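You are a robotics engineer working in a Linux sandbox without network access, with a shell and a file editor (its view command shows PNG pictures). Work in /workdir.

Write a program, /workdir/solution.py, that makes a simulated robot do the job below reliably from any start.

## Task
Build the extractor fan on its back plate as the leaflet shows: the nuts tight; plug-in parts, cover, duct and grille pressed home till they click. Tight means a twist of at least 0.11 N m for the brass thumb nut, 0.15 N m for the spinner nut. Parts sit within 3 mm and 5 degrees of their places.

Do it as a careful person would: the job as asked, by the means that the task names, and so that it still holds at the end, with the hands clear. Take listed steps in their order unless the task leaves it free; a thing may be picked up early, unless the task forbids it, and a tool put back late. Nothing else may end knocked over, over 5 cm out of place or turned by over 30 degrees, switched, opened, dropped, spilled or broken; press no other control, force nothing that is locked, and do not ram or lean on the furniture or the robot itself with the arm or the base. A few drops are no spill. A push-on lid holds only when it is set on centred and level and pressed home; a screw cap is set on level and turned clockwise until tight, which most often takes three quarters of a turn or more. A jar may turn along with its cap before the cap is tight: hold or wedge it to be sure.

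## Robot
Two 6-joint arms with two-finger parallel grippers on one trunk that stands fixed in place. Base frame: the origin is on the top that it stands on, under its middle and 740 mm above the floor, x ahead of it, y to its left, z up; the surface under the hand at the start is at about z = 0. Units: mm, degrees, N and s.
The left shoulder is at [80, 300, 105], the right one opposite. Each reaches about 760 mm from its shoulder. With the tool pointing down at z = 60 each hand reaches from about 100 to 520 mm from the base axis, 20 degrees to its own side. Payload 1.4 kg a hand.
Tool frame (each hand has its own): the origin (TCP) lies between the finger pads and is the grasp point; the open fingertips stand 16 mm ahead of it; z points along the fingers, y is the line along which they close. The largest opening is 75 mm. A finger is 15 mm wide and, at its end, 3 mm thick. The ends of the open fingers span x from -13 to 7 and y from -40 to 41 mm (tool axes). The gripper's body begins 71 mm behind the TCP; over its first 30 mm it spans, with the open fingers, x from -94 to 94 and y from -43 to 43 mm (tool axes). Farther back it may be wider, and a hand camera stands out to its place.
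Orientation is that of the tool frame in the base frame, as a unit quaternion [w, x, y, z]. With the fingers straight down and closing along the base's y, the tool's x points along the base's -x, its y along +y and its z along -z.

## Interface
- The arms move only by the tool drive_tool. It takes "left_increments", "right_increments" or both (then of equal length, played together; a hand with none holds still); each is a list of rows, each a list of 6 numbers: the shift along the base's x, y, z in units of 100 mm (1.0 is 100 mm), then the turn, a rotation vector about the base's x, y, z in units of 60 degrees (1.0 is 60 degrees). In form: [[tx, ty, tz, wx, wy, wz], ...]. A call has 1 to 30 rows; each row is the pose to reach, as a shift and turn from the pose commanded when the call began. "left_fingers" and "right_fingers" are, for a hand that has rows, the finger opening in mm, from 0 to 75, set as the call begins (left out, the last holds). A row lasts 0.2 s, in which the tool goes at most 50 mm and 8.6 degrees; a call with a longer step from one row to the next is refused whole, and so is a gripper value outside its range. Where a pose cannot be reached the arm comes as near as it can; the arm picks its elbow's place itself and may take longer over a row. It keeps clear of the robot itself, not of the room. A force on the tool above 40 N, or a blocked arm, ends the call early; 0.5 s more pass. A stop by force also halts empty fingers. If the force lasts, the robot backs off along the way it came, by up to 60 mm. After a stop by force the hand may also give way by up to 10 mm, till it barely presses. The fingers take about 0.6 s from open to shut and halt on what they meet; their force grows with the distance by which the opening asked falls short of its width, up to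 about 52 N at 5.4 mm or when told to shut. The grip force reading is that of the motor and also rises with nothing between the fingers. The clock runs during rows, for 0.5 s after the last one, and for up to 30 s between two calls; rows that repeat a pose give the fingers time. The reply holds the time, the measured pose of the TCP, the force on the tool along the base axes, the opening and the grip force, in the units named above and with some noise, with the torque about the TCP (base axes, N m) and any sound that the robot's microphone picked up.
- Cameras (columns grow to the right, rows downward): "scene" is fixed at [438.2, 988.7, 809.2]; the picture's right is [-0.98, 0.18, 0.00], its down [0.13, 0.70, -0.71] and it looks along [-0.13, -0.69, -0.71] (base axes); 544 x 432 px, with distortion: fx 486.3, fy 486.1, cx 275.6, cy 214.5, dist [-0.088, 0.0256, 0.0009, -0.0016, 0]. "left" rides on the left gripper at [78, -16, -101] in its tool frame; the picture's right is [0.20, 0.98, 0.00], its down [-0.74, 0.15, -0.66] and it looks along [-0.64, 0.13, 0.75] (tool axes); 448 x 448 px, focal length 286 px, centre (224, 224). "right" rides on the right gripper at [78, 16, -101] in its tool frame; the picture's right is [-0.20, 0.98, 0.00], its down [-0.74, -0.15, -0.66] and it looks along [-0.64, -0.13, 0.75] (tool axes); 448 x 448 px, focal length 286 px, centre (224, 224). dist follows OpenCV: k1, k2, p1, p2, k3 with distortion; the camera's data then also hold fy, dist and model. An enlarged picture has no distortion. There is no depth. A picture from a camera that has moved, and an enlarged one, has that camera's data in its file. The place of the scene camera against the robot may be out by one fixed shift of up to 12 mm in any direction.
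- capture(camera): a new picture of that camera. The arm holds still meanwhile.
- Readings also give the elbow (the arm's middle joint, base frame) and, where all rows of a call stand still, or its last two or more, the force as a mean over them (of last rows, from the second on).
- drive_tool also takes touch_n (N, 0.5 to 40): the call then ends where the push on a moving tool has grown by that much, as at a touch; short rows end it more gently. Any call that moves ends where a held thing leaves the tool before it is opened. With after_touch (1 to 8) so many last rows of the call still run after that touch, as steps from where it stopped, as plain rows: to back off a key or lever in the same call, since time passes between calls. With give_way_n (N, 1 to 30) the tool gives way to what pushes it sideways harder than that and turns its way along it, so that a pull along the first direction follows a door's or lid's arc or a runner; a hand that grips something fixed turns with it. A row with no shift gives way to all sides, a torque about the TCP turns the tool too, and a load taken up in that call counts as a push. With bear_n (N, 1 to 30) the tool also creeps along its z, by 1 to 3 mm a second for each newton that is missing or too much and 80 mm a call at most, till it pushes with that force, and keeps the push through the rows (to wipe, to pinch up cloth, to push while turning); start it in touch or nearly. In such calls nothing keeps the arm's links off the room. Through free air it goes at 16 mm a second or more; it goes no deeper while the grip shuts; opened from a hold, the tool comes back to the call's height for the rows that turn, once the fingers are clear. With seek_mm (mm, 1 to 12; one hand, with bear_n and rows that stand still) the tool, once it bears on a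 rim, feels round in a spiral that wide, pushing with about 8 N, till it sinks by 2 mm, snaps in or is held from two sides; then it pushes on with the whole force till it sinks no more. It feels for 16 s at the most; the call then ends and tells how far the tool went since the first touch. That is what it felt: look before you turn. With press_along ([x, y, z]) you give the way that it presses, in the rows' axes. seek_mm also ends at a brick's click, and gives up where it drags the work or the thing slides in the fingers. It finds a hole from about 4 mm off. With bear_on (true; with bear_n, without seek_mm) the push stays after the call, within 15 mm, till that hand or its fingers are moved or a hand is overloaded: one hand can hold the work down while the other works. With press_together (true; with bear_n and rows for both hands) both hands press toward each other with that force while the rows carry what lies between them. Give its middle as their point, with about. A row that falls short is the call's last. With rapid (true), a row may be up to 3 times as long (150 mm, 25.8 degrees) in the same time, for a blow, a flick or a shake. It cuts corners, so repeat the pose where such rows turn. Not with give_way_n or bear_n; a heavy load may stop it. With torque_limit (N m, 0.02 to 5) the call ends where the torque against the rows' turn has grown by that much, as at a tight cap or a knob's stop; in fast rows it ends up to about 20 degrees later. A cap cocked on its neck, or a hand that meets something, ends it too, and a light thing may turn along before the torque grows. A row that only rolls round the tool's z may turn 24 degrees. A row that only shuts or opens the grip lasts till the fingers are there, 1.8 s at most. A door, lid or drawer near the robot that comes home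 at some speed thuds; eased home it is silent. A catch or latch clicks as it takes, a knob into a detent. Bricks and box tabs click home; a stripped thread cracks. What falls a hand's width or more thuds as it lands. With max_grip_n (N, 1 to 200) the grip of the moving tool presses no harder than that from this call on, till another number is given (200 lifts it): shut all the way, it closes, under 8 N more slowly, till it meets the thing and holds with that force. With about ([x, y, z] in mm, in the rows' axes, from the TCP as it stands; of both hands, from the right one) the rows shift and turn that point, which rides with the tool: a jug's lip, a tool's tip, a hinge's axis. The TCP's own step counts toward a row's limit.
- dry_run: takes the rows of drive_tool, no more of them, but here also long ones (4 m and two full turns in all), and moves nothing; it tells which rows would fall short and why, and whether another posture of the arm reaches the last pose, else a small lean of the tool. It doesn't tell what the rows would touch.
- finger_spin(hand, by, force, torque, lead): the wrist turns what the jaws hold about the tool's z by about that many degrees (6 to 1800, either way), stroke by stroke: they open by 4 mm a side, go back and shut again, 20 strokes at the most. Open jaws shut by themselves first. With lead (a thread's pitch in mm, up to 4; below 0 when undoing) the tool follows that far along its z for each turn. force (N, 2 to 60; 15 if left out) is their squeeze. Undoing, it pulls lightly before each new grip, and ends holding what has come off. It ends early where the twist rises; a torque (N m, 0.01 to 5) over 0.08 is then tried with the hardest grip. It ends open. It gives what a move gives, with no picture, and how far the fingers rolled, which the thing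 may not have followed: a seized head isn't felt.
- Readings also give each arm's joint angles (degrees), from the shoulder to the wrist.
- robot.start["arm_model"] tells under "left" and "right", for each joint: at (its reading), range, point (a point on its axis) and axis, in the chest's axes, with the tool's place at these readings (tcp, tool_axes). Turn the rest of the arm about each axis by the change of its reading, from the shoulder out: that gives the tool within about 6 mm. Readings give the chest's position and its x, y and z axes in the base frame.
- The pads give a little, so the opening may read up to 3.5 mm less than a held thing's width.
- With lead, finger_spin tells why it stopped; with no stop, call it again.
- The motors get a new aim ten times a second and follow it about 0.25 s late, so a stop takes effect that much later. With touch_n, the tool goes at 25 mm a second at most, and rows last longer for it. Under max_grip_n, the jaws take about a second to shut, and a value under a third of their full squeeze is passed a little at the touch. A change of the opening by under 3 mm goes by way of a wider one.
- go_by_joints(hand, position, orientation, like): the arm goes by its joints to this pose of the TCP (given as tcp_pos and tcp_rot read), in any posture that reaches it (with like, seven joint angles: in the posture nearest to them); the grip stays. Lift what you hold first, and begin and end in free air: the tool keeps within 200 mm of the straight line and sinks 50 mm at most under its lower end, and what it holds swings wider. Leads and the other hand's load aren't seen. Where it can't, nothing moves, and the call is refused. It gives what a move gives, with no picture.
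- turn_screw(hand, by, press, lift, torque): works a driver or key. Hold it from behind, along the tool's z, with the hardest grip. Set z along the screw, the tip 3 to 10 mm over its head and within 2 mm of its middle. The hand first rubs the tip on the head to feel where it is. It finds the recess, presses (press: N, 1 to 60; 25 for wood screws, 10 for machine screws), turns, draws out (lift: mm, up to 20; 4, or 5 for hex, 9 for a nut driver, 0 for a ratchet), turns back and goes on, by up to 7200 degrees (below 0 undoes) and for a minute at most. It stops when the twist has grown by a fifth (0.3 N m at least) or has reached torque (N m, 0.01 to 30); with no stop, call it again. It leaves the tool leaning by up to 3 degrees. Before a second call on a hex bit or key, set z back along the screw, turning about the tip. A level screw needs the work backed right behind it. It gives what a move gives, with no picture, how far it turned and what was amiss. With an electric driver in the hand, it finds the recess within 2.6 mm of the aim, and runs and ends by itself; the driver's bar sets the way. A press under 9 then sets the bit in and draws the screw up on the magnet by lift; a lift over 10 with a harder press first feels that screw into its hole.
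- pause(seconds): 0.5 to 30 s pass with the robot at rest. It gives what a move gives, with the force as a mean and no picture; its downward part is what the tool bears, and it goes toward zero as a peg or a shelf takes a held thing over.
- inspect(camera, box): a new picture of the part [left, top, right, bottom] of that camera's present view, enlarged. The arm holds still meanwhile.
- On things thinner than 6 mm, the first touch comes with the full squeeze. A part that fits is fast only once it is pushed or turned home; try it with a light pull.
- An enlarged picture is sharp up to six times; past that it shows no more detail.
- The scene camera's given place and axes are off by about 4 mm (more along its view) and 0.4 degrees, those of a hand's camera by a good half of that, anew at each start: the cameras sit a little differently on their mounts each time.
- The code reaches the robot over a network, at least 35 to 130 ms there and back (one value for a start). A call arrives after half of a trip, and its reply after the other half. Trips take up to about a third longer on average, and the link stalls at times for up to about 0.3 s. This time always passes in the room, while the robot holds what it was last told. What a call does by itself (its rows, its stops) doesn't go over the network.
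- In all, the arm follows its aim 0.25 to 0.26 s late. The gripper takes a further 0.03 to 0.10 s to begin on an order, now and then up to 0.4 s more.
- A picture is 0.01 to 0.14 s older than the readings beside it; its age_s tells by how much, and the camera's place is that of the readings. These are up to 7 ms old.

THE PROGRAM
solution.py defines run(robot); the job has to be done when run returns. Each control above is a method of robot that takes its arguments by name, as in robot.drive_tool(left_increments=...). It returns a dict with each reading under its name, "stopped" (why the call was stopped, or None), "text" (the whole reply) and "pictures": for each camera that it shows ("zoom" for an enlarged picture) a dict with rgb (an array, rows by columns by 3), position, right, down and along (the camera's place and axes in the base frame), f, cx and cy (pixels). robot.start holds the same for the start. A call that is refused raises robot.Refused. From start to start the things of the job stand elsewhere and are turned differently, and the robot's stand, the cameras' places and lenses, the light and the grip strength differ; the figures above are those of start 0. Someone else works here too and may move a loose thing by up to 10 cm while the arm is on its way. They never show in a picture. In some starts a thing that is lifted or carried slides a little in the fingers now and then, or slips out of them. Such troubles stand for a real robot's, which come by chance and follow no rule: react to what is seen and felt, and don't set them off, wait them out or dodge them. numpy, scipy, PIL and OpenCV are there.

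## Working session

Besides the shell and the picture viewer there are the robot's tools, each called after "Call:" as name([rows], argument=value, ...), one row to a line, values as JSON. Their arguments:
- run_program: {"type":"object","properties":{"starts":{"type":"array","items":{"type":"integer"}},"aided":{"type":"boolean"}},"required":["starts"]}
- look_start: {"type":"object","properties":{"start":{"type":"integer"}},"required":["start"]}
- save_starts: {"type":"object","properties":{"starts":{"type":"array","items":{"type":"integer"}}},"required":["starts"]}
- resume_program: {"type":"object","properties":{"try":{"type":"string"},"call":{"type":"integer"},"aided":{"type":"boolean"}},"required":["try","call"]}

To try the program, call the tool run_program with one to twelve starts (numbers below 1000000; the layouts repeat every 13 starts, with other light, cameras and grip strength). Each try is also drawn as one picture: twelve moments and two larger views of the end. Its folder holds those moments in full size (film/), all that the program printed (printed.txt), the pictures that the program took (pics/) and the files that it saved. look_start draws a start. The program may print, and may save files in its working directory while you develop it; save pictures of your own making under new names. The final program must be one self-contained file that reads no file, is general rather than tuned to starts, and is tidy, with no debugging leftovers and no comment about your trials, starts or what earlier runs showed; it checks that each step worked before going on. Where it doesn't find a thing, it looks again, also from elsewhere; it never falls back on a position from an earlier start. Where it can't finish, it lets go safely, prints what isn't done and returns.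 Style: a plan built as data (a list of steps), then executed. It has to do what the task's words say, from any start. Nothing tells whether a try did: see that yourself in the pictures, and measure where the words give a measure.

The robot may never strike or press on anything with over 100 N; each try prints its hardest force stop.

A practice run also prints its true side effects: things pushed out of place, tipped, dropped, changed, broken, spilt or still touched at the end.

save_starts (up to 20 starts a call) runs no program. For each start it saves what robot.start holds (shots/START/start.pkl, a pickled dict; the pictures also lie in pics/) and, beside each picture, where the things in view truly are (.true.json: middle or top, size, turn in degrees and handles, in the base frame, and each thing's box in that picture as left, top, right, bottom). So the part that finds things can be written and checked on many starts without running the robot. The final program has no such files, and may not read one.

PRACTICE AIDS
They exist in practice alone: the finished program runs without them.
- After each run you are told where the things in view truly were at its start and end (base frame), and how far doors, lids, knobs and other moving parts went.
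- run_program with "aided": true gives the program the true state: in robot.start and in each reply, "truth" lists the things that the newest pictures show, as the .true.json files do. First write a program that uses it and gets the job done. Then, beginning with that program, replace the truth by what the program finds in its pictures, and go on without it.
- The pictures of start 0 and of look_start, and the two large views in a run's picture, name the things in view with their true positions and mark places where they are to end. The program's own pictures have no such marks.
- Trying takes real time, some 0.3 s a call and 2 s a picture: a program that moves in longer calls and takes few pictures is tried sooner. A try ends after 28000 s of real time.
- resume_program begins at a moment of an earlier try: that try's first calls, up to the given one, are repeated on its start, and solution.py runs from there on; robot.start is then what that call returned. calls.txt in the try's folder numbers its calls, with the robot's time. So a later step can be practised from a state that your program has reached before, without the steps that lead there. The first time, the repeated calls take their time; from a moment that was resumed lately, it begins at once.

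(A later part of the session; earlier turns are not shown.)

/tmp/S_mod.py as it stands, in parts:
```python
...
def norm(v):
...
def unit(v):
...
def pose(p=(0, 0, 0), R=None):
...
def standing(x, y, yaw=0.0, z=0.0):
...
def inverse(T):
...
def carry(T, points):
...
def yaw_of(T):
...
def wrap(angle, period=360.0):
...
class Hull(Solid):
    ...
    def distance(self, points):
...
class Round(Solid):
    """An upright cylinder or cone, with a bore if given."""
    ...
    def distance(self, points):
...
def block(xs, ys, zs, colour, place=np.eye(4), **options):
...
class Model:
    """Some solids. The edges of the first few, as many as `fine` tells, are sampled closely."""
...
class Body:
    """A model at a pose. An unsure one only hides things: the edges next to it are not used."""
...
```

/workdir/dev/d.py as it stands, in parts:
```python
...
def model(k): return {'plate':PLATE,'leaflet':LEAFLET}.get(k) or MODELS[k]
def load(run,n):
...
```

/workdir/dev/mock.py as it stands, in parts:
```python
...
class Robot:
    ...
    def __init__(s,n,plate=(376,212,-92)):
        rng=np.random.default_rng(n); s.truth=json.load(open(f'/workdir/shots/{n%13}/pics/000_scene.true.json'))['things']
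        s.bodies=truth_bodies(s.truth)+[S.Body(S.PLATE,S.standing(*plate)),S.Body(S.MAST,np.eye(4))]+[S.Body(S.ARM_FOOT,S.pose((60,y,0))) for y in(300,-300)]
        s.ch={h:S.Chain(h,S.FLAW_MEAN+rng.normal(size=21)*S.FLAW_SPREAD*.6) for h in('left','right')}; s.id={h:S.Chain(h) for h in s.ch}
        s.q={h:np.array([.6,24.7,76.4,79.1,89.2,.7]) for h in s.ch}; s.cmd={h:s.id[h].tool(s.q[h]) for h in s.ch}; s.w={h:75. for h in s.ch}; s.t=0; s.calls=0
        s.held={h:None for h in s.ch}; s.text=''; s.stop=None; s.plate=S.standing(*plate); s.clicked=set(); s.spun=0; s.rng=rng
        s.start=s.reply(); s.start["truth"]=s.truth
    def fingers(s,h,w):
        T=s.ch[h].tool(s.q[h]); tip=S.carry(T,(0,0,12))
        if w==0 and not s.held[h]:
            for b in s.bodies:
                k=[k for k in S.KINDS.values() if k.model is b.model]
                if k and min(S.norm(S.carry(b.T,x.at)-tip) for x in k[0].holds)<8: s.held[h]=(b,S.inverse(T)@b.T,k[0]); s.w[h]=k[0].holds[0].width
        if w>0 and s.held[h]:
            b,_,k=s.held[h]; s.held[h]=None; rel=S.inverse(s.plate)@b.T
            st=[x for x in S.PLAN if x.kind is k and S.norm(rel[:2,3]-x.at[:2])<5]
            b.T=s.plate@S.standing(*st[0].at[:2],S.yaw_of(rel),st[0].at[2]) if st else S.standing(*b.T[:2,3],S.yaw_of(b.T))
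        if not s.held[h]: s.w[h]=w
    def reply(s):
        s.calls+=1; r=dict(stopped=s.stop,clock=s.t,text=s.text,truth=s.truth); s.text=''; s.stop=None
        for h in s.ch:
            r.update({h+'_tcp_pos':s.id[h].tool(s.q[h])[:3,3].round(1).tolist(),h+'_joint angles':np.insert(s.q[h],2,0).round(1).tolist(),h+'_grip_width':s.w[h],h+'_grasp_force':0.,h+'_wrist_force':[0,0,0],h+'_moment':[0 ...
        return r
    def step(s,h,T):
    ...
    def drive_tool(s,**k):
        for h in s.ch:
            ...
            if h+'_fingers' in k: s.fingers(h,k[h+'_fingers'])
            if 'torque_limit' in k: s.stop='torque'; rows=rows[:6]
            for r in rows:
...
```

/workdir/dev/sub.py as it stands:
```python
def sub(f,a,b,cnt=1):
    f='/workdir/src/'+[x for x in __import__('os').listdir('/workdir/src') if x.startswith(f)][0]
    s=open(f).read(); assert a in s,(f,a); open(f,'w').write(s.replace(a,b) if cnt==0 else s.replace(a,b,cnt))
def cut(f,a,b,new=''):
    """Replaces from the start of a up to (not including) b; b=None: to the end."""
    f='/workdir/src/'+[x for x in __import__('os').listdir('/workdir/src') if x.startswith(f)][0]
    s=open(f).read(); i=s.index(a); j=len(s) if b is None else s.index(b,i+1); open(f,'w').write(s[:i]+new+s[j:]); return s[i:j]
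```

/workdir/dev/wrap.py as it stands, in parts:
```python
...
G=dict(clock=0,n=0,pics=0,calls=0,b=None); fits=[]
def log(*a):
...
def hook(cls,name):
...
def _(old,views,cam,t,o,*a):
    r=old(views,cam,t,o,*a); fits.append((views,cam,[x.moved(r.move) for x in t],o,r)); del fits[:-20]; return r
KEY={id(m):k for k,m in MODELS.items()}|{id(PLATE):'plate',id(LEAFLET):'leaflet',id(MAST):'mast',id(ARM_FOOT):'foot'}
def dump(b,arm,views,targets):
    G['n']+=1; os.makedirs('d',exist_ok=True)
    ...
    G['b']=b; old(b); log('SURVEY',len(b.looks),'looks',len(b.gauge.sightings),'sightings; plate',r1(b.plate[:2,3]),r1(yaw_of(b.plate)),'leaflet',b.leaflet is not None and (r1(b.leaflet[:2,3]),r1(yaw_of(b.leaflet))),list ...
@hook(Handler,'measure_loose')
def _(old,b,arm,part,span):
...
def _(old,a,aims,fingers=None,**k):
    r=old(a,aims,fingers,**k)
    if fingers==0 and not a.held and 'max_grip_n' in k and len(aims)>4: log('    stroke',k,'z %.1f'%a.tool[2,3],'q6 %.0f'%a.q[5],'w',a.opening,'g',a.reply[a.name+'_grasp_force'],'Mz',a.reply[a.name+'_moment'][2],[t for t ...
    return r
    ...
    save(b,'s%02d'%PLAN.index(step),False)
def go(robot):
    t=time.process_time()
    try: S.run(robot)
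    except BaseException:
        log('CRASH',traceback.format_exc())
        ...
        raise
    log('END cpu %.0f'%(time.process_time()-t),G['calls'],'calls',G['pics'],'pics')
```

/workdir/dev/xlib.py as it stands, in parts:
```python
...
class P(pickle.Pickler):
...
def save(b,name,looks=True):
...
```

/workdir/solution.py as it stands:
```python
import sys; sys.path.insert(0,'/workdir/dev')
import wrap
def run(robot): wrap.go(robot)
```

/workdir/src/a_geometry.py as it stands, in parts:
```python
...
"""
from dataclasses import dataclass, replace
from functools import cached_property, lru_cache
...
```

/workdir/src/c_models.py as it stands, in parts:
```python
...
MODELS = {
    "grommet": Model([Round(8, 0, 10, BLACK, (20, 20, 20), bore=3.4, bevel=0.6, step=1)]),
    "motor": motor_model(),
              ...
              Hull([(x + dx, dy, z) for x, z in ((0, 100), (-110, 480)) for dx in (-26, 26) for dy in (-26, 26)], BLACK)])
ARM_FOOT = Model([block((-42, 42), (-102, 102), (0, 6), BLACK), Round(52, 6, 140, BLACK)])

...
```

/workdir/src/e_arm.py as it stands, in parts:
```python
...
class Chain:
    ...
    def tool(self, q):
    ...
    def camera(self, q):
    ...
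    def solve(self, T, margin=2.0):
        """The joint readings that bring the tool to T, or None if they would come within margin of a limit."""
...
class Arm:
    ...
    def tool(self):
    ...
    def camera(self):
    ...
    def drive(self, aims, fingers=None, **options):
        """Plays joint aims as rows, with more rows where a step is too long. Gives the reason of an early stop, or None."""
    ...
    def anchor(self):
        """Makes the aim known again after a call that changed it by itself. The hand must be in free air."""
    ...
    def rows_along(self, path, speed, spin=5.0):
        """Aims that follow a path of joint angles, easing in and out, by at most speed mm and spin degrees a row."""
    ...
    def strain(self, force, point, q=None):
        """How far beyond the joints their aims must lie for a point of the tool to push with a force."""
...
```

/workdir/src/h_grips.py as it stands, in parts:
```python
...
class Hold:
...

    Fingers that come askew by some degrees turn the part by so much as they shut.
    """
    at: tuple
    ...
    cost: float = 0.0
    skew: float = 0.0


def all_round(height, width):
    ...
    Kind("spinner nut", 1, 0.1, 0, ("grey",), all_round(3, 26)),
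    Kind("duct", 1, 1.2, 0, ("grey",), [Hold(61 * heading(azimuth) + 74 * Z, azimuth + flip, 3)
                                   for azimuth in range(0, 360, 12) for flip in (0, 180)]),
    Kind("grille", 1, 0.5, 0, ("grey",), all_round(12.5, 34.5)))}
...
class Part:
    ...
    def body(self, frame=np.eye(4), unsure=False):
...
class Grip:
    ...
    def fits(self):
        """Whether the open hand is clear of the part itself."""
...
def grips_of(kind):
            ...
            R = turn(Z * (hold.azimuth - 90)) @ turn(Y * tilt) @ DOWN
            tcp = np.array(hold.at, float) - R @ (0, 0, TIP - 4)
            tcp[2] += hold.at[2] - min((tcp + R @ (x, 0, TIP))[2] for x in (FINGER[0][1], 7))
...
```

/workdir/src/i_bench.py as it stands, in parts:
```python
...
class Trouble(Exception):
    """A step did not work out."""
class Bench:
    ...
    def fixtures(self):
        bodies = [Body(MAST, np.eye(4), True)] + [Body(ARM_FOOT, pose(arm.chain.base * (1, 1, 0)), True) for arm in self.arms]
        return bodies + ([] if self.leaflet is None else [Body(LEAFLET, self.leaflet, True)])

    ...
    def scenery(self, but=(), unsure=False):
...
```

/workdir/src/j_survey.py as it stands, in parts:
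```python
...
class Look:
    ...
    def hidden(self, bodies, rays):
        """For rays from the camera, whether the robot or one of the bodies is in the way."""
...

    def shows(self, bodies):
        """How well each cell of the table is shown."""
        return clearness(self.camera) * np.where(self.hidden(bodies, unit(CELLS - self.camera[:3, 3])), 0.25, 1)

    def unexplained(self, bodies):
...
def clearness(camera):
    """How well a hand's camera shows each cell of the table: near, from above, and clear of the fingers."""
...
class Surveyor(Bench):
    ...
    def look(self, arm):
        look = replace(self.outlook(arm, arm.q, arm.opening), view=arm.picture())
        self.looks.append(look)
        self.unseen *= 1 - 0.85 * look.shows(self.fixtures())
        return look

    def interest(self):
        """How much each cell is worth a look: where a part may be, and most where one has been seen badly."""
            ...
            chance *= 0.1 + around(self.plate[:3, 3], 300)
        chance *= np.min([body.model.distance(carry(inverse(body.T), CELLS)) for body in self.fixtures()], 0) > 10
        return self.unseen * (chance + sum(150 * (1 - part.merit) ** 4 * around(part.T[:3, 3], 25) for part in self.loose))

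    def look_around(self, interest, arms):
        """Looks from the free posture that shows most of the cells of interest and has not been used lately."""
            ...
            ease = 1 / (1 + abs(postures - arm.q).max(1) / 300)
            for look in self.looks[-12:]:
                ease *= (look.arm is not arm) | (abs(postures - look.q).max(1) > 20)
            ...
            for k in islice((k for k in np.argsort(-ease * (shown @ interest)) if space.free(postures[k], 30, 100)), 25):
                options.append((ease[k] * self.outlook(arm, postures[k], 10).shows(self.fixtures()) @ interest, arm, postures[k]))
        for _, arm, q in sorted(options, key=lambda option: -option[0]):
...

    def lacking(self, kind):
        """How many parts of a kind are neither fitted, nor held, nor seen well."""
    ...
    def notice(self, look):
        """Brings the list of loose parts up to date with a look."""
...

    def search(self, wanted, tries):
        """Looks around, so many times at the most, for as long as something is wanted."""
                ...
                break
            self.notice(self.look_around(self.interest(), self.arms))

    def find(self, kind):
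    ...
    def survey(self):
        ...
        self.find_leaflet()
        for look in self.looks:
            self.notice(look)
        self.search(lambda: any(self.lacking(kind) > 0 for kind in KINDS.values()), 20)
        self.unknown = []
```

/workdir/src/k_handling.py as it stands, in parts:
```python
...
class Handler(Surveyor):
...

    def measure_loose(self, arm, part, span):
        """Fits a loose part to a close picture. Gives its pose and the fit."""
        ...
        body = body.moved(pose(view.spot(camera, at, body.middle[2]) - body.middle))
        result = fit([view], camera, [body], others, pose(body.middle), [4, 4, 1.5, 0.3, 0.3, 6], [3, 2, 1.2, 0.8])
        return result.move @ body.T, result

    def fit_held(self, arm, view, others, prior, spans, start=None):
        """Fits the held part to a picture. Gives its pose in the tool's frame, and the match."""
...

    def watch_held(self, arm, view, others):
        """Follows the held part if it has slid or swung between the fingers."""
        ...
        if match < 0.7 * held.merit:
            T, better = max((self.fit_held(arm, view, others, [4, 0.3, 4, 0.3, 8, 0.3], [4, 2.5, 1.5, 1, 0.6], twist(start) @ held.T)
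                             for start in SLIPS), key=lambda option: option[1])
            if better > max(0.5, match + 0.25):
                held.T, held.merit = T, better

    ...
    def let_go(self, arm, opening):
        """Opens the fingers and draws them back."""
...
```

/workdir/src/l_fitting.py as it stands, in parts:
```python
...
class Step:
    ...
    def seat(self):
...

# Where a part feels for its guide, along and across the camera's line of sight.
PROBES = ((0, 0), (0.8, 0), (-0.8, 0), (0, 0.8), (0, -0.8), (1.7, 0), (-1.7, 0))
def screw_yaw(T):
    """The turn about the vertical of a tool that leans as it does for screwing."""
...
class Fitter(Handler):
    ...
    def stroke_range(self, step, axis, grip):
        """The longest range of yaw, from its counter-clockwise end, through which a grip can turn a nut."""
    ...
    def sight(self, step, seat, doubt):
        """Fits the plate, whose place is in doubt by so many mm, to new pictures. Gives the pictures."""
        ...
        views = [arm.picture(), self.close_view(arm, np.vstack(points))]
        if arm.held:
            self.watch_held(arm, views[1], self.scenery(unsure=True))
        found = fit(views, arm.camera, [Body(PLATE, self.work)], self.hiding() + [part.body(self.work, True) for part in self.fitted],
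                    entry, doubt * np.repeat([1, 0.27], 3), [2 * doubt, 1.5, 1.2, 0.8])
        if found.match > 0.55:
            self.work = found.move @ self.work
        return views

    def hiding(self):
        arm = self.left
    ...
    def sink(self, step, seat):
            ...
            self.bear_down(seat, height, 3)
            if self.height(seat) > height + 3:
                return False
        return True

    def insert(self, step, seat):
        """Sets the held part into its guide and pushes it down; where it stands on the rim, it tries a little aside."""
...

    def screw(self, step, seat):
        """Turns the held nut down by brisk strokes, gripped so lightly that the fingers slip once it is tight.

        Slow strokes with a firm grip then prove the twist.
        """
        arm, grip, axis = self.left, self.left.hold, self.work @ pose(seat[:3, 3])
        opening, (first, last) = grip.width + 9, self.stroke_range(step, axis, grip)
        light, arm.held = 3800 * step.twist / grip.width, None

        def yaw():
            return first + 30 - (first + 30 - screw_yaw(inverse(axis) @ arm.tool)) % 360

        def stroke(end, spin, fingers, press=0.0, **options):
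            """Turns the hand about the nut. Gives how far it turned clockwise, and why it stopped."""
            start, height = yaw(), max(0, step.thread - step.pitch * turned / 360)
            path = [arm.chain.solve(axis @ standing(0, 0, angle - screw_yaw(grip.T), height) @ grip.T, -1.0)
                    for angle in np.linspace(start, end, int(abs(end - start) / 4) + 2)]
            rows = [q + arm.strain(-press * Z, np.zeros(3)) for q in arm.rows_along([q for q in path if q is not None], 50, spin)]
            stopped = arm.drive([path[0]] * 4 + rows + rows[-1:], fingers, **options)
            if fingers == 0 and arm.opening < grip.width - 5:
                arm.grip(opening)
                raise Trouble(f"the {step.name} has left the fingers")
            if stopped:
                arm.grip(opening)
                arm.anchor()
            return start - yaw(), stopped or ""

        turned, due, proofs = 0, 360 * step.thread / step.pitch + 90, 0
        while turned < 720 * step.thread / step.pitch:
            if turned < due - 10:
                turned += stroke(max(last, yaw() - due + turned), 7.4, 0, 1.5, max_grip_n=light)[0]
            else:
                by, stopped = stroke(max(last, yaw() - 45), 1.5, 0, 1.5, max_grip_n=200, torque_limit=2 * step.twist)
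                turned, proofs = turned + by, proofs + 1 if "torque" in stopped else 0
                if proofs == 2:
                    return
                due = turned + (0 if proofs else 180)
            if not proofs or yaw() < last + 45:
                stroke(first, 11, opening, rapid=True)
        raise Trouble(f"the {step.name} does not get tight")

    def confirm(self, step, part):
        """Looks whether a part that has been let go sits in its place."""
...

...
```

View /tmp/d.png

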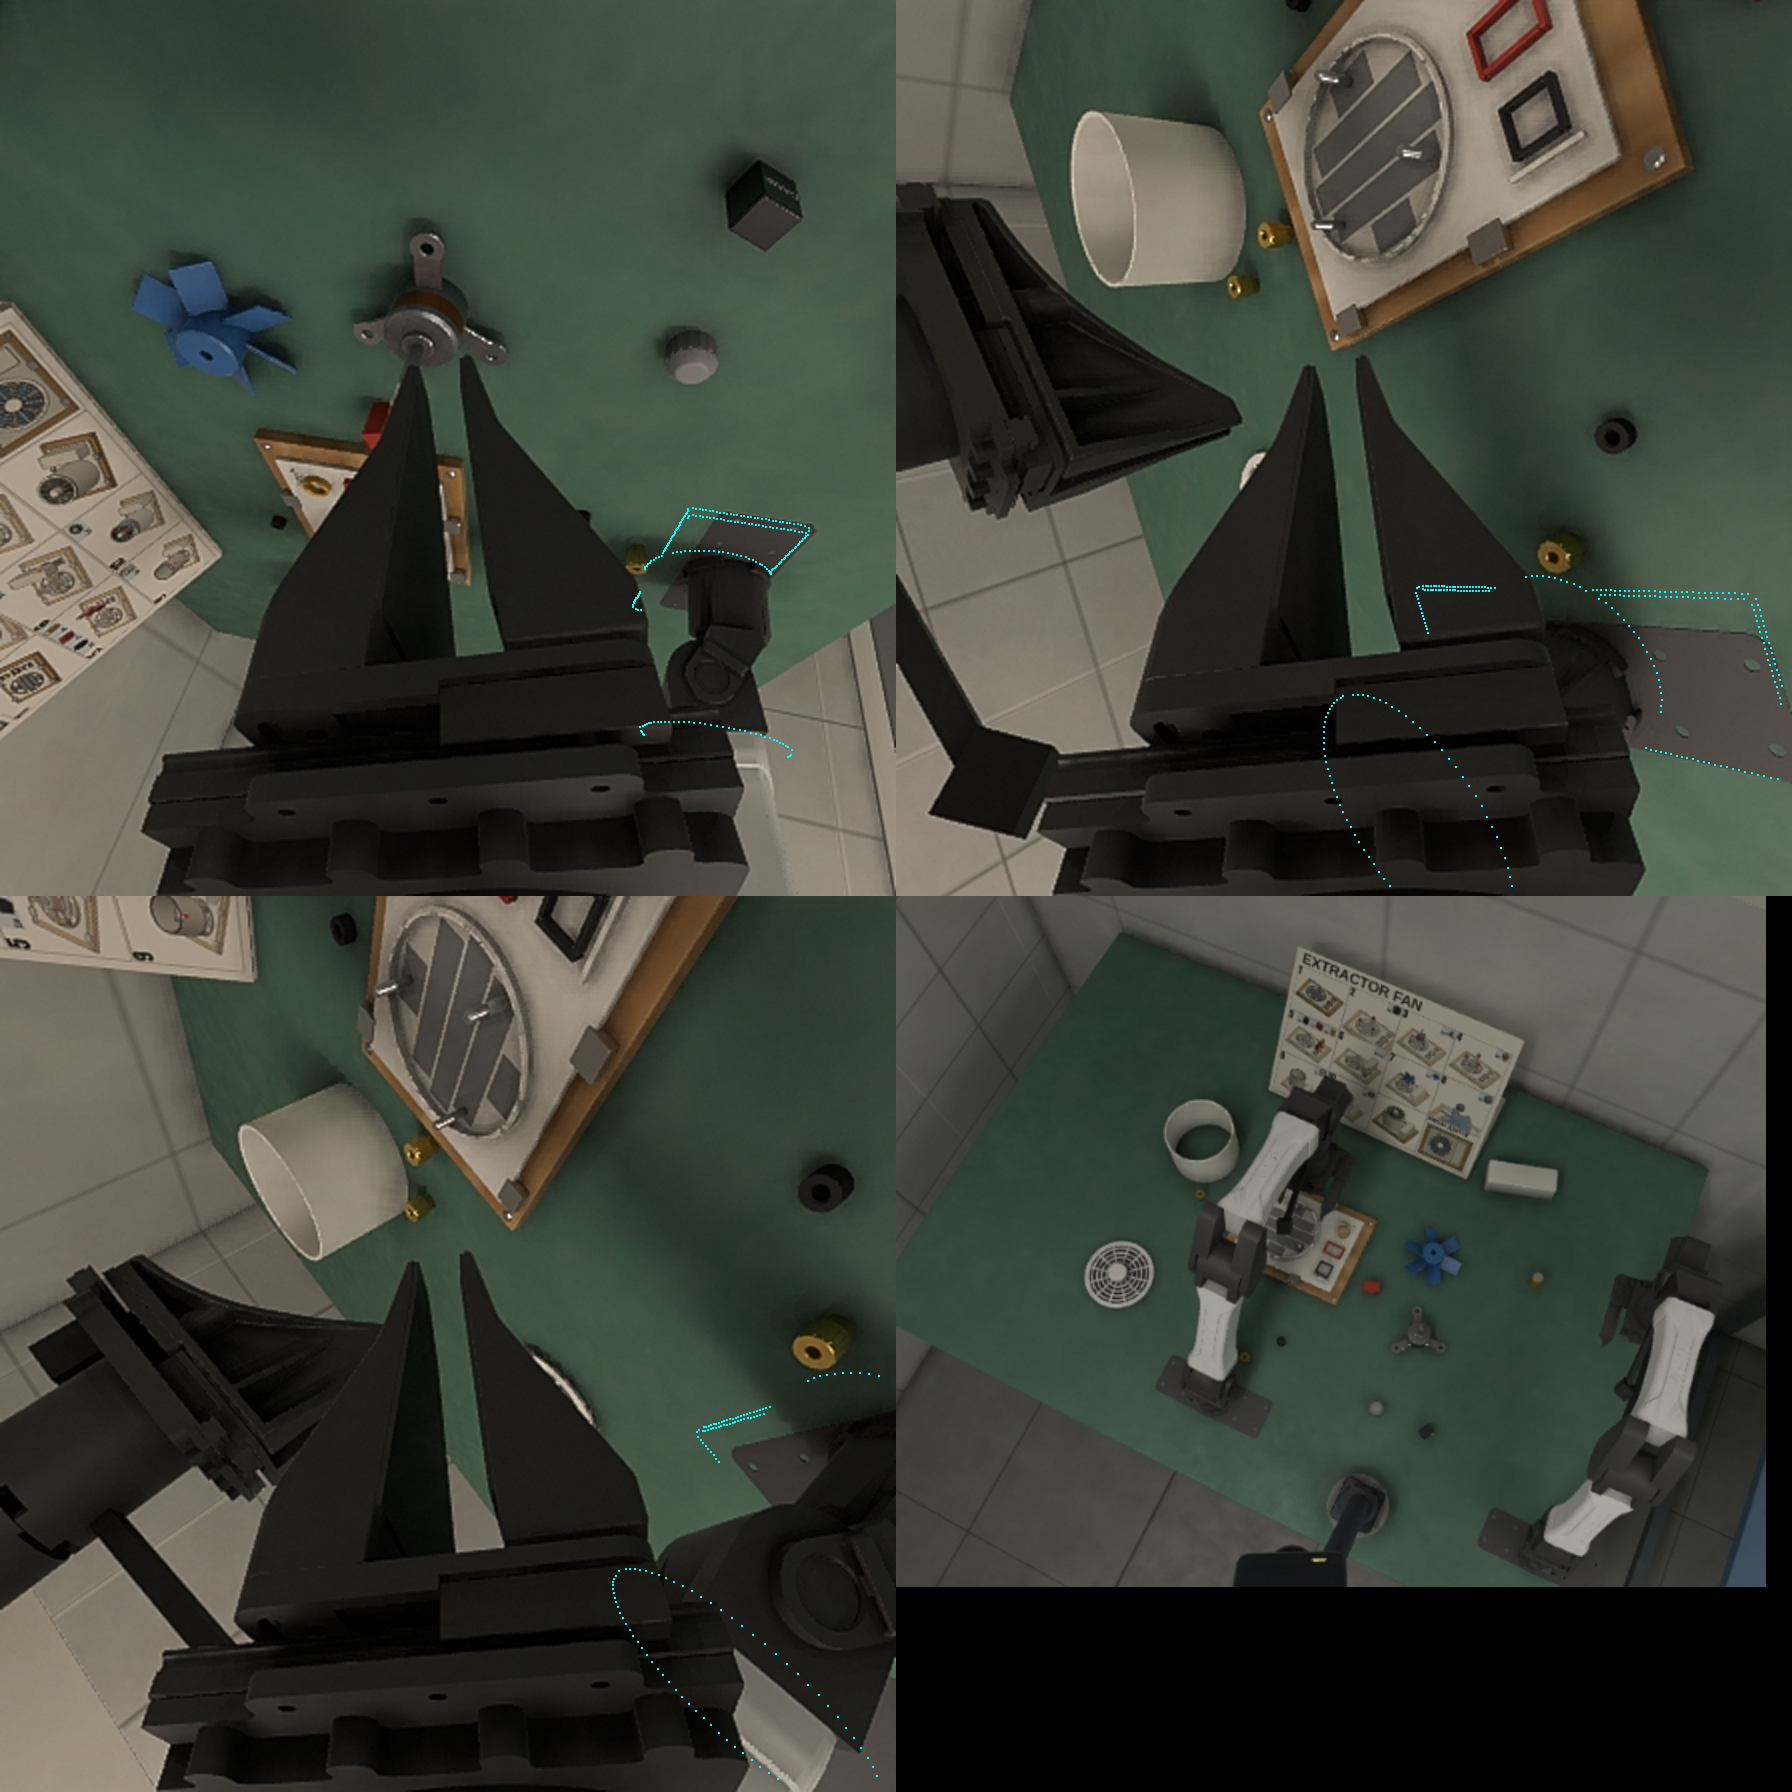

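```bash
cd /workdir/dev; cat > e1.py <<'E'
from sub import *
sub('c_','''Model([Round(8, 0, 10, BLACK, (20, 20, 20), bore=3.4, bevel=0.6, step=1)])''','''Model([Round(8, 0, 10, BLACK, (20, 20, 20), bevel=0.6, step=1)])''')
sub('c_','''ARM_FOOT = Model([block((-42, 42), (-102, 102), (0, 6), BLACK), Round(52, 6, 140, BLACK)])''','''ARM_FOOT = Model([block((-40, 40), (-102, 102), (0, 6), BLACK), Round(44, 6, 70, BLACK), Round(55, 70, 140, BLACK)])''')
sub('i_','''pose(arm.chain.base * (1, 1, 0))''','''pose(arm.ideal.base)''')
# duct hold aside
sub('h_','''    Fingers that come askew by some degrees turn the part by so much as they shut.
    """''','''    Fingers that come askew by some degrees turn the part by so much as they shut. A curved wall settles in the
    middle of the pads, which lies some mm `aside` of their tips.
    """''')
sub('h_','''    skew: float = 0.0
''','''    skew: float = 0.0
    aside: float = 0.0
''')
sub('h_','''azimuth + flip, 3)
                                   for''','''azimuth + flip, 3, aside=-5)
                                        for''')
sub('h_','R @ (0, 0, TIP - 4)','R @ (hold.aside, 0, TIP - 4)')
# looks
old=cut('k_','    def measure_loose(','    def fit_held(')
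old=old.replace('[4, 4, 1.5, 0.3, 0.3, 6]','[5, 5, 3, 0.3, 0.3, 6]')
sub('j_','    def search(self, wanted, tries):',old+'''    def look_closer(self, look):
        """Takes enlarged pictures of the doubtful parts that the newest look shows."""
        for part in self.loose:
            if part.merit < SURE and self.lacking(part.kind) > 0 and look.sees(part.body().middle, self.scenery(but=[part])):
                T, found = self.measure_loose(look.arm, part, 12)
                if found.match > 0.62:
                    part.T, part.merit = standing(*T[:2, 3], yaw_of(T)), found.match
                else:
                    part.merit *= 0.8

    def search(self, wanted, tries):''')
sub('j_','''            self.notice(self.look_around(self.interest(), self.arms))
''','''            look = self.look_around(self.interest(), self.arms)
            self.notice(look)
            self.look_closer(look)
''')
sub('j_','''    def shows(self, bodies):
        """How well each cell of the table is shown."""
        return clearness(self.camera) * np.where(self.hidden(bodies, unit(CELLS - self.camera[:3, 3])), 0.25, 1)
''','''    def sees(self, point, bodies):
        """Whether a point is in plain sight."""
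        local = carry(inverse(self.camera), point)
        return norm(local[:2]) < 0.72 * local[2] and not self.hidden(bodies, unit(point - self.camera[:3, 3])[None])[0]

    def shows(self, bodies):
        """How well each cell of the table is shown."""
        shown = clearness(self.camera)
        near = np.flatnonzero(shown)
        shown[near] *= np.where(self.hidden(bodies, unit(CELLS[near] - self.camera[:3, 3])), 0.1, 1)
        return shown
''')
sub('j_','''        self.looks.append(look)
        self.unseen *= 1 - 0.85 * look.shows(self.fixtures())
''','''        self.looks.append(look)
        self.unseen *= 1 - 0.85 * look.shows(self.scenery())
''')
sub('j_','''.shows(self.fixtures()) @ interest''','''.shows(self.scenery()) @ interest''')
sub('j_','''        chance *= np.min([body.model.distance(carry(inverse(body.T), CELLS)) for body in self.fixtures()], 0) > 10
''','''        taken = self.scenery(but=[part for part in self.loose if part.merit < SURE])
        chance *= np.min([body.model.distance(carry(inverse(body.T), CELLS - 6 * Z)) for body in taken], 0) > 8
''')
sub('j_','''        for look in self.looks:
            self.notice(look)
        self.search(''','''        for look in self.looks:
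            self.notice(look)
        self.unseen = np.prod([1 - 0.85 * look.shows(self.scenery()) for look in self.looks], 0)
        self.looks = deque(self.looks, 12)
        self.search(''')
sub('j_','for look in self.looks[-12:]:','for look in self.looks:')
sub('a_','from dataclasses','from collections import deque\nfrom dataclasses')
# held
sub('k_','''            if better > max(0.5, match + 0.25):''','''            if better > max(0.75 * held.merit, match + 0.2):''')
sub('l_','''        if arm.held:
            self.watch_held(arm, views[1], self.scenery(unsure=True))
        found = fit(views, arm.camera, [Body(PLATE, self.work)], self.hiding() + [part.body(self.work, True) for part in self.fitted],
                    entry, doubt * np.repeat([1, 0.27], 3), [2 * doubt, 1.5, 1.2, 0.8])
        if found.match > 0.55:
            self.work = found.move @ self.work
''','''        found = fit(views, arm.camera, [Body(PLATE, self.work)], self.hiding() + [part.body(self.work, True) for part in self.fitted],
                    entry, doubt * np.repeat([1, 0.27], 3), [2 * doubt, 1.5, 1.2, 0.8])
        if found.match > 0.55:
            self.work = found.move @ self.work
        if arm.held:
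            self.watch_held(arm, views[1], [Body(PLATE, self.work)] + [part.body(self.work) for part in self.fitted])
''')
sub('l_','''            if self.height(seat) > height + 3:
                return False''','''            if self.height(seat) > height + 1 + step.entry / 5:
                return False''')
cut('l_','    def screw(self','    def confirm(','''    def screw(self, step, seat):
        """Turns the held nut down by long strokes, gripped too lightly to do harm, and tightens it by short, firm ones."""
        arm, grip, axis = self.left, self.left.hold, self.work @ pose(seat[:3, 3])
        opening, (first, last) = grip.width + 9, self.stroke_range(step, axis, grip)
        arm.held = None

        def yaw():
            return first + 30 - (first + 30 - screw_yaw(inverse(axis) @ arm.tool)) % 360

        def stroke(end, spin, fingers, wait=4, **options):
            """Turns the hand about the nut. Gives how far it turned clockwise, and the twist that it ended with."""
            start, height = yaw(), max(0, step.thread - step.pitch * turned / 360)
            path = [arm.chain.solve(axis @ standing(0, 0, angle - screw_yaw(grip.T), height) @ grip.T, -1.0)
                    for angle in np.linspace(start, end, int(abs(end - start) / 4) + 2)]
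            path = [q + arm.strain(-1.5 * Z * (fingers == 0), np.zeros(3), q) for q in path if q is not None]
            rows = arm.rows_along(path, 50, spin)
            if arm.drive(path[:1] * wait + rows + rows[-1:] * 2, fingers, **options):
                arm.grip(opening)
                arm.anchor()
            return start - yaw(), arm.reply["left_moment"][2] - WRIST_DRAG

        turned, due, misses, twists = 0, 360 * step.thread / step.pitch - 15, 0, []
        while turned < 720 * step.thread / step.pitch and misses < 3:
            if turned < due - 10:
                by, twist = stroke(max(last, yaw() - due + turned), 7.4, 0, max_grip_n=3800 * step.twist / grip.width)
                due, twists = turned if twist > 0.7 * step.twist else due, []
            else:
                by, twist = stroke(yaw() - (5 if twists and twists[-1] > step.twist else 10), 3, 0, 0 if twists else 6, max_grip_n=200)
                twists.append(twist)
            turned += by
            held = abs(arm.opening - grip.width) < 5
            if held and twists and (twist > 2 * step.twist or len(twists) > 4 and min(twists[-5:]) > 1.3 * step.twist):
                return
            if len(twists) > 7 and max(twists[-4:]) < 0.6 * step.twist:
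                due = turned + 180
            if not held:
                due, misses = turned, misses + 1
            if not held or yaw() < last + (10 if twists else 40):
                stroke(first, 11, opening, rapid=True)
                twists = []
        self.let_go(arm, opening)
        raise Trouble(f"the {step.name} does not get tight")

''')
sub('l_','''# Where a part feels''','''WRIST_DRAG = 0.09  # N m that the wrist's own friction adds to a twist

# Where a part feels''')
E
python e1.py; cd /workdir; python - <<'E'
s=open('dev/wrap.py').read()
s=s.replace("@hook(Handler,'measure_loose')","@hook(Surveyor,'measure_loose')")
s=s.replace("'max_grip_n' in k and len(aims)>4:","'max_grip_n' in k and G.get('screw'):")
s=s.replace("def go(robot):",'''@hook(Fitter,'screw')
def _(old,b,step,seat):
    G['screw']=1
    try: old(b,step,seat)
    finally: G['screw']=0
class Stop(BaseException): pass
LIMIT=dict(clock=2300,tries=3)
@hook(Fitter,'empty_hands')
def _(old,b):
    G['tries']=G.get('tries',0)+1
    if G['clock']>LIMIT['clock']: log('TIME LIMIT'); raise Stop
    old(b)
    if G['tries']>LIMIT['tries'] and G.get('step'): raise Stop
@hook(Fitter,'carry_out')
def _(old,b,step):
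    G['tries']=0; G['step']=1
    try: old(b,step)
    except Stop:
        if G['clock']>LIMIT['clock']: raise
        log('SKIPPED',step.name); print('SKIPPED',step.name); save(b,'skip%02d'%PLAN.index(step),False)
        if step.name in('motor',): raise
    finally: G['step']=0
def go(robot):''')
s=s.replace("    except BaseException:","    except Stop: pass\n    except BaseException:")
s=s.replace("G['pics'],'pics')","G['pics'],'pics',__import__('resource').getrusage(0).ru_maxrss//1024,'MB')")
s=s.replace("def go(robot):\n","def go(robot):\n    S.print=lambda *a:(log('PRINT',*a),'fitted' in a[0] or print(*a))\n")
open('dev/wrap.py','w').write(s)
s=open('dev/mock.py').read()
s=s.replace("for x in k[0].holds)<8:","for x in k[0].holds)<11:")
s=s.replace("h+'_moment':[0,0,0]","h+'_moment':[0,0,s.mz]").replace("s.spun=0;","s.mz=0.05;")
s=s.replace("            if 'torque_limit' in k: s.stop='torque'; rows=rows[:6]","            s.mz=s.mz+.08 if k.get('max_grip_n')==200 else .05")
open('dev/mock.py','w').write(s)
E
export OMP_NUM_THREADS=1 OPENBLAS_NUM_THREADS=1
timeout 570 python dev/mock.py 4 > /tmp/m4.txt 2>&1 &
cd dev; python u2.py | tail -3; cat > u4.py <<'E'
from d import *
d=load('/workdir/runs/034_start1',17); T0=d['bodies'][0].T; tool=d['tool']
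print(inverse(tool)@T0)
for dx in (0,-3,-5,-8):
  for prior,spans in (([4,.3,4,.3,8,.3],[4,2.5,1.5,1,.6]),([4,1.5,3,.7,4,1.5],[6,4,2.5,1.5,1,.6]),([2, 1.5, 1.5, 0.7, 1.5, 1.5], [2.5, 1.5, 1, 0.6])):
    T=tool@pose((dx,0,0))@inverse(tool)@T0
    r=fit(d['views'],d['cam'],[Body(MODELS['duct'],T)],[d['hand']],pose(T[:3,3],tool[:3,:3]),prior,spans); print(dx,'%.2f'%r.match,gap(inverse(tool)@T0,inverse(tool)@r.move@T))
E
python u4.py; wait;  tail /tmp/m4.txt; grep -E "STEP|TROUBLE|CRASH|END|SKIP" /tmp/mock4/log.txt | cut -c1-200
```

```text
       [0., 1., 0., 0.],
       [0., 0., 1., 0.],
       [0., 0., 0., 1.]]))
[[  0.74  -0.67   0.02  -1.11]
 [ -0.67  -0.74   0.   -61.59]
 [  0.01  -0.01  -1.    90.08]
 [  0.     0.     0.     1.  ]]
0 0.33 [-7.88  0.25  1.16  0.04 -0.93 -0.04]
0 0.59 [-6.17  1.77 -0.19  0.22  0.83 -0.36]
0 0.38 [-4.72  2.27 -1.17  0.19 -1.03 -0.24]
-3 0.48 [-8.44  0.38  1.41  0.45 -0.2   0.02]
-3 0.58 [-6.17  1.78 -0.2   0.23  0.83 -0.46]
-3 0.59 [-6.1   1.8  -0.27  0.2   0.82 -0.13]
-5 0.46 [-8.53  0.37  1.47  0.45 -0.23  0.01]
-5 0.58 [-6.19  1.77 -0.18  0.23  0.82 -0.51]
-5 0.59 [-6.23  1.74 -0.16  0.22  0.8  -0.29]
-8 0.46 [-8.64  0.34  1.54  0.45 -0.28  0.02]
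-8 0.58 [-6.23  1.75 -0.14  0.23  0.81 -0.55]
-8 0.58 [-6.37  1.68 -0.07  0.25  0.75 -0.43]
    seat = self.approach(step, self.fetch(step))
  File "/tmp/S_6247.py", line 1957, in approach
    views = self.sight(step, seat, 2.0)
  File "/workdir/dev/wrap.py", line 11, in <lambda>
    setattr(cls,name,lambda *a,**k:f(old,*a,**k)); return f
                                   ~^^^^^^^^^^^^
  File "/workdir/dev/wrap.py", line 74, in _
    w=b.work; views=old(b,step,seat,doubt); a=b.left; r=[f[4] for f in fits if f[2][0].model is PLATE][-1]
                                                        ~~~~~~~~~~~~~~~~~~~~~~~~~~~~~~~~~~~~~~~~~~~~~~^^^^
IndexError: list index out of range
  157 STEP 0 grommet
  174 CRASH Traceback (most recent call last):
```

```bash
cd /workdir/dev; python - <<'E'
from sub import *
sub('k_','[4, 0.3, 4, 0.3, 8, 0.3]','[4, 1, 4, 0.5, 8, 0.5]')
sub('k_','[2, 1.5, 1.5, 0.7, 1.5, 1.5], [2.5, 1.5, 1, 0.6]','[3, 1.5, 2, 0.7, 1.5, 1.5], [4, 2.5, 1.5, 1, 0.6]')
s=open('wrap.py').read()
s=s.replace("del fits[:-20]; return r","del fits[:-20]\n    if t[0].model is PLATE: G['plate']=r\n    return r").replace("r=[f[4] for f in fits if f[2][0].model is PLATE][-1]","r=G['plate']")
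open('wrap.py','w').write(s)
E
cd ..; export OMP_NUM_THREADS=1 OPENBLAS_NUM_THREADS=1
timeout 500 python dev/mock.py 4 > /tmp/m4.txt 2>&1;  tail /tmp/m4.txt; grep -E "STEP|TROUBLE|CRASH|END|SKIP" /tmp/mock4/log.txt | cut -c1-200
```

```text
  157 STEP 0 grommet
  189 STEP 1 grommet
  221 STEP 2 grommet
  254 STEP 3 motor
  295 STEP 4 thumb nut
  365 TROUBLE Trouble('the thumb nut does not get tight') ['install', 'screw']
  365 STEP 4 thumb nut
  438 TROUBLE Trouble('the thumb nut does not get tight') ['install', 'screw']
  438 STEP 4 thumb nut
  544 TROUBLE Trouble('the thumb nut does not get tight') ['install', 'screw']
  544 SKIPPED thumb nut
  544 STEP 5 thumb nut
  703 TROUBLE Trouble('no thumb nut is to be seen') ['install', 'fetch', 'find']
  703 STEP 5 thumb nut
  836 TROUBLE Trouble('no thumb nut is to be seen') ['install', 'fetch', 'find']
  836 STEP 5 thumb nut
  979 TROUBLE Trouble('no thumb nut is to be seen') ['install', 'fetch', 'find']
  979 SKIPPED thumb nut
  979 STEP 6 thumb nut
 1125 TROUBLE Trouble('no thumb nut is to be seen') ['install', 'fetch', 'find']
 1125 STEP 6 thumb nut
 1278 TROUBLE Trouble('no thumb nut is to be seen') ['install', 'fetch', 'find']
 1278 STEP 6 thumb nut
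 1420 TROUBLE Trouble('no thumb nut is to be seen') ['install', 'fetch', 'find']
 1420 SKIPPED thumb nut
 1420 STEP 7 damp sensor
```

```bash
cd /workdir; grep -A14 "STEP 4" /tmp/mock4/log.txt | head -24 | cut -c1-150; grep stroke /tmp/mock4/log.txt | head -5 | cut -c1-150
cat > solution.py <<'E'
import sys,os; sys.path.insert(0,'/workdir/dev')
import wrap
def run(robot):
    n=int(os.getcwd().split('start')[-1]); P=list(wrap.PLAN)
    pick={2:'A',7:'A',3:'B',8:'B',6:'B',1:'C',10:'C',11:'C',5:'C'}[n]
    wrap.S.PLAN=[P[i] for i in dict(A=[0,1,2,3,4,5],B=[0,1,2,3,11,12,13,14],C=[7,8,9,10,13,14])[pick]]
    wrap.LIMIT.update(clock=820,tries=2)
    wrap.go(robot)
E
```

```text
  295 STEP 4 thumb nut
  295   pick left thumb nut [289. -38.] tilt -15 skew 0
  301    loose thumb nut m 1.00 134 moved [-1.3  1.6  2.1  0.   0.2  3.1] d025
  301     look left pic 66 [220.  50. 128.]
  303     trim 1 pulses, off [ 0.2 -0.4  2.1  0.   0.   0. ]
  309    held w 17 m 1.00 off [-0.4  0.   0.8  0.1  0.2 -0.2] d026
  313    sight m 0.93 603 jump [0.2 0.  0. ] held 1.00 rel [ 0.1  0.  23.8] lean [ 0.4 -0.2] yaw -0.1 d027
  315    sight m 0.92 579 jump [0.1 0.  0. ] held 0.99 rel [ 0.1  0.2 16.9] lean [0. 0.] yaw -0.1 d028
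  316     trim 1 pulses, off [ 0.7 -0.3  5.  -0.1 -0.2  0. ]
  316    sight m 0.91 581 jump [-0.1  0.   0. ] held 0.97 rel [ 0.2 -0.8 17. ] lean [-0.1  0.2] yaw -0.1 d029
  316     trim 0 pulses, off [ 0.8 -0.3  5.  -0.1 -0.2  0. ]
  320    push to 6 3 N -> rel [-0.1  0.   5.9] F [0, 0, 0] clicks 0 w 17
  325     stroke {'max_grip_n': 24.58823529411765} z 67.3 q6 -114 w 17 g 0.0 Mz 0.05 []
  341     stroke {'max_grip_n': 24.58823529411765} z 67.0 q6 -114 w 0.0 g 0.0 Mz 0.05 []
  350     stroke {'max_grip_n': 200} z 66.3 q6 102 w 0.0 g 0.0 Mz 0.13 []
--
  365 STEP 4 thumb nut
  365   pick left thumb nut [111. 133.] tilt -15 skew 0
  374    loose thumb nut m 1.00 134 moved [-0.4  1.8  2.8  0.   0.2 -3.1] d030
  374     look left pic 75 [ 18. 196. 128.]
  376     trim 1 pulses, off [ 0.3 -0.9  2.1 -0.7 -0.2  0. ]
  382    held w 17 m 1.00 off [-0.1 -0.1  0.6  0.2  0.5 -0.2] d031
  387    sight m 0.90 597 jump [ 0.2 -0.2  0. ] held 0.97 rel [ 0.1  0.2 23.9] lean [0.5 0. ] yaw -0.1 d032
  389    sight m 0.90 573 jump [0.  0.1 0. ] held 0.86 rel [ 0.  -0.1 16.9] lean [0.1 0. ] yaw -0.1 d033
  325     stroke {'max_grip_n': 24.58823529411765} z 67.3 q6 -114 w 17 g 0.0 Mz 0.05 []
  341     stroke {'max_grip_n': 24.58823529411765} z 67.0 q6 -114 w 0.0 g 0.0 Mz 0.05 []
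  350     stroke {'max_grip_n': 200} z 66.3 q6 102 w 0.0 g 0.0 Mz 0.13 []
  356     stroke {'max_grip_n': 200} z 66.3 q6 102 w 0.0 g 0.0 Mz 0.13 []
  399     stroke {'max_grip_n': 24.58823529411765} z 67.2 q6 -114 w 17 g 0.0 Mz 0.05 []
```

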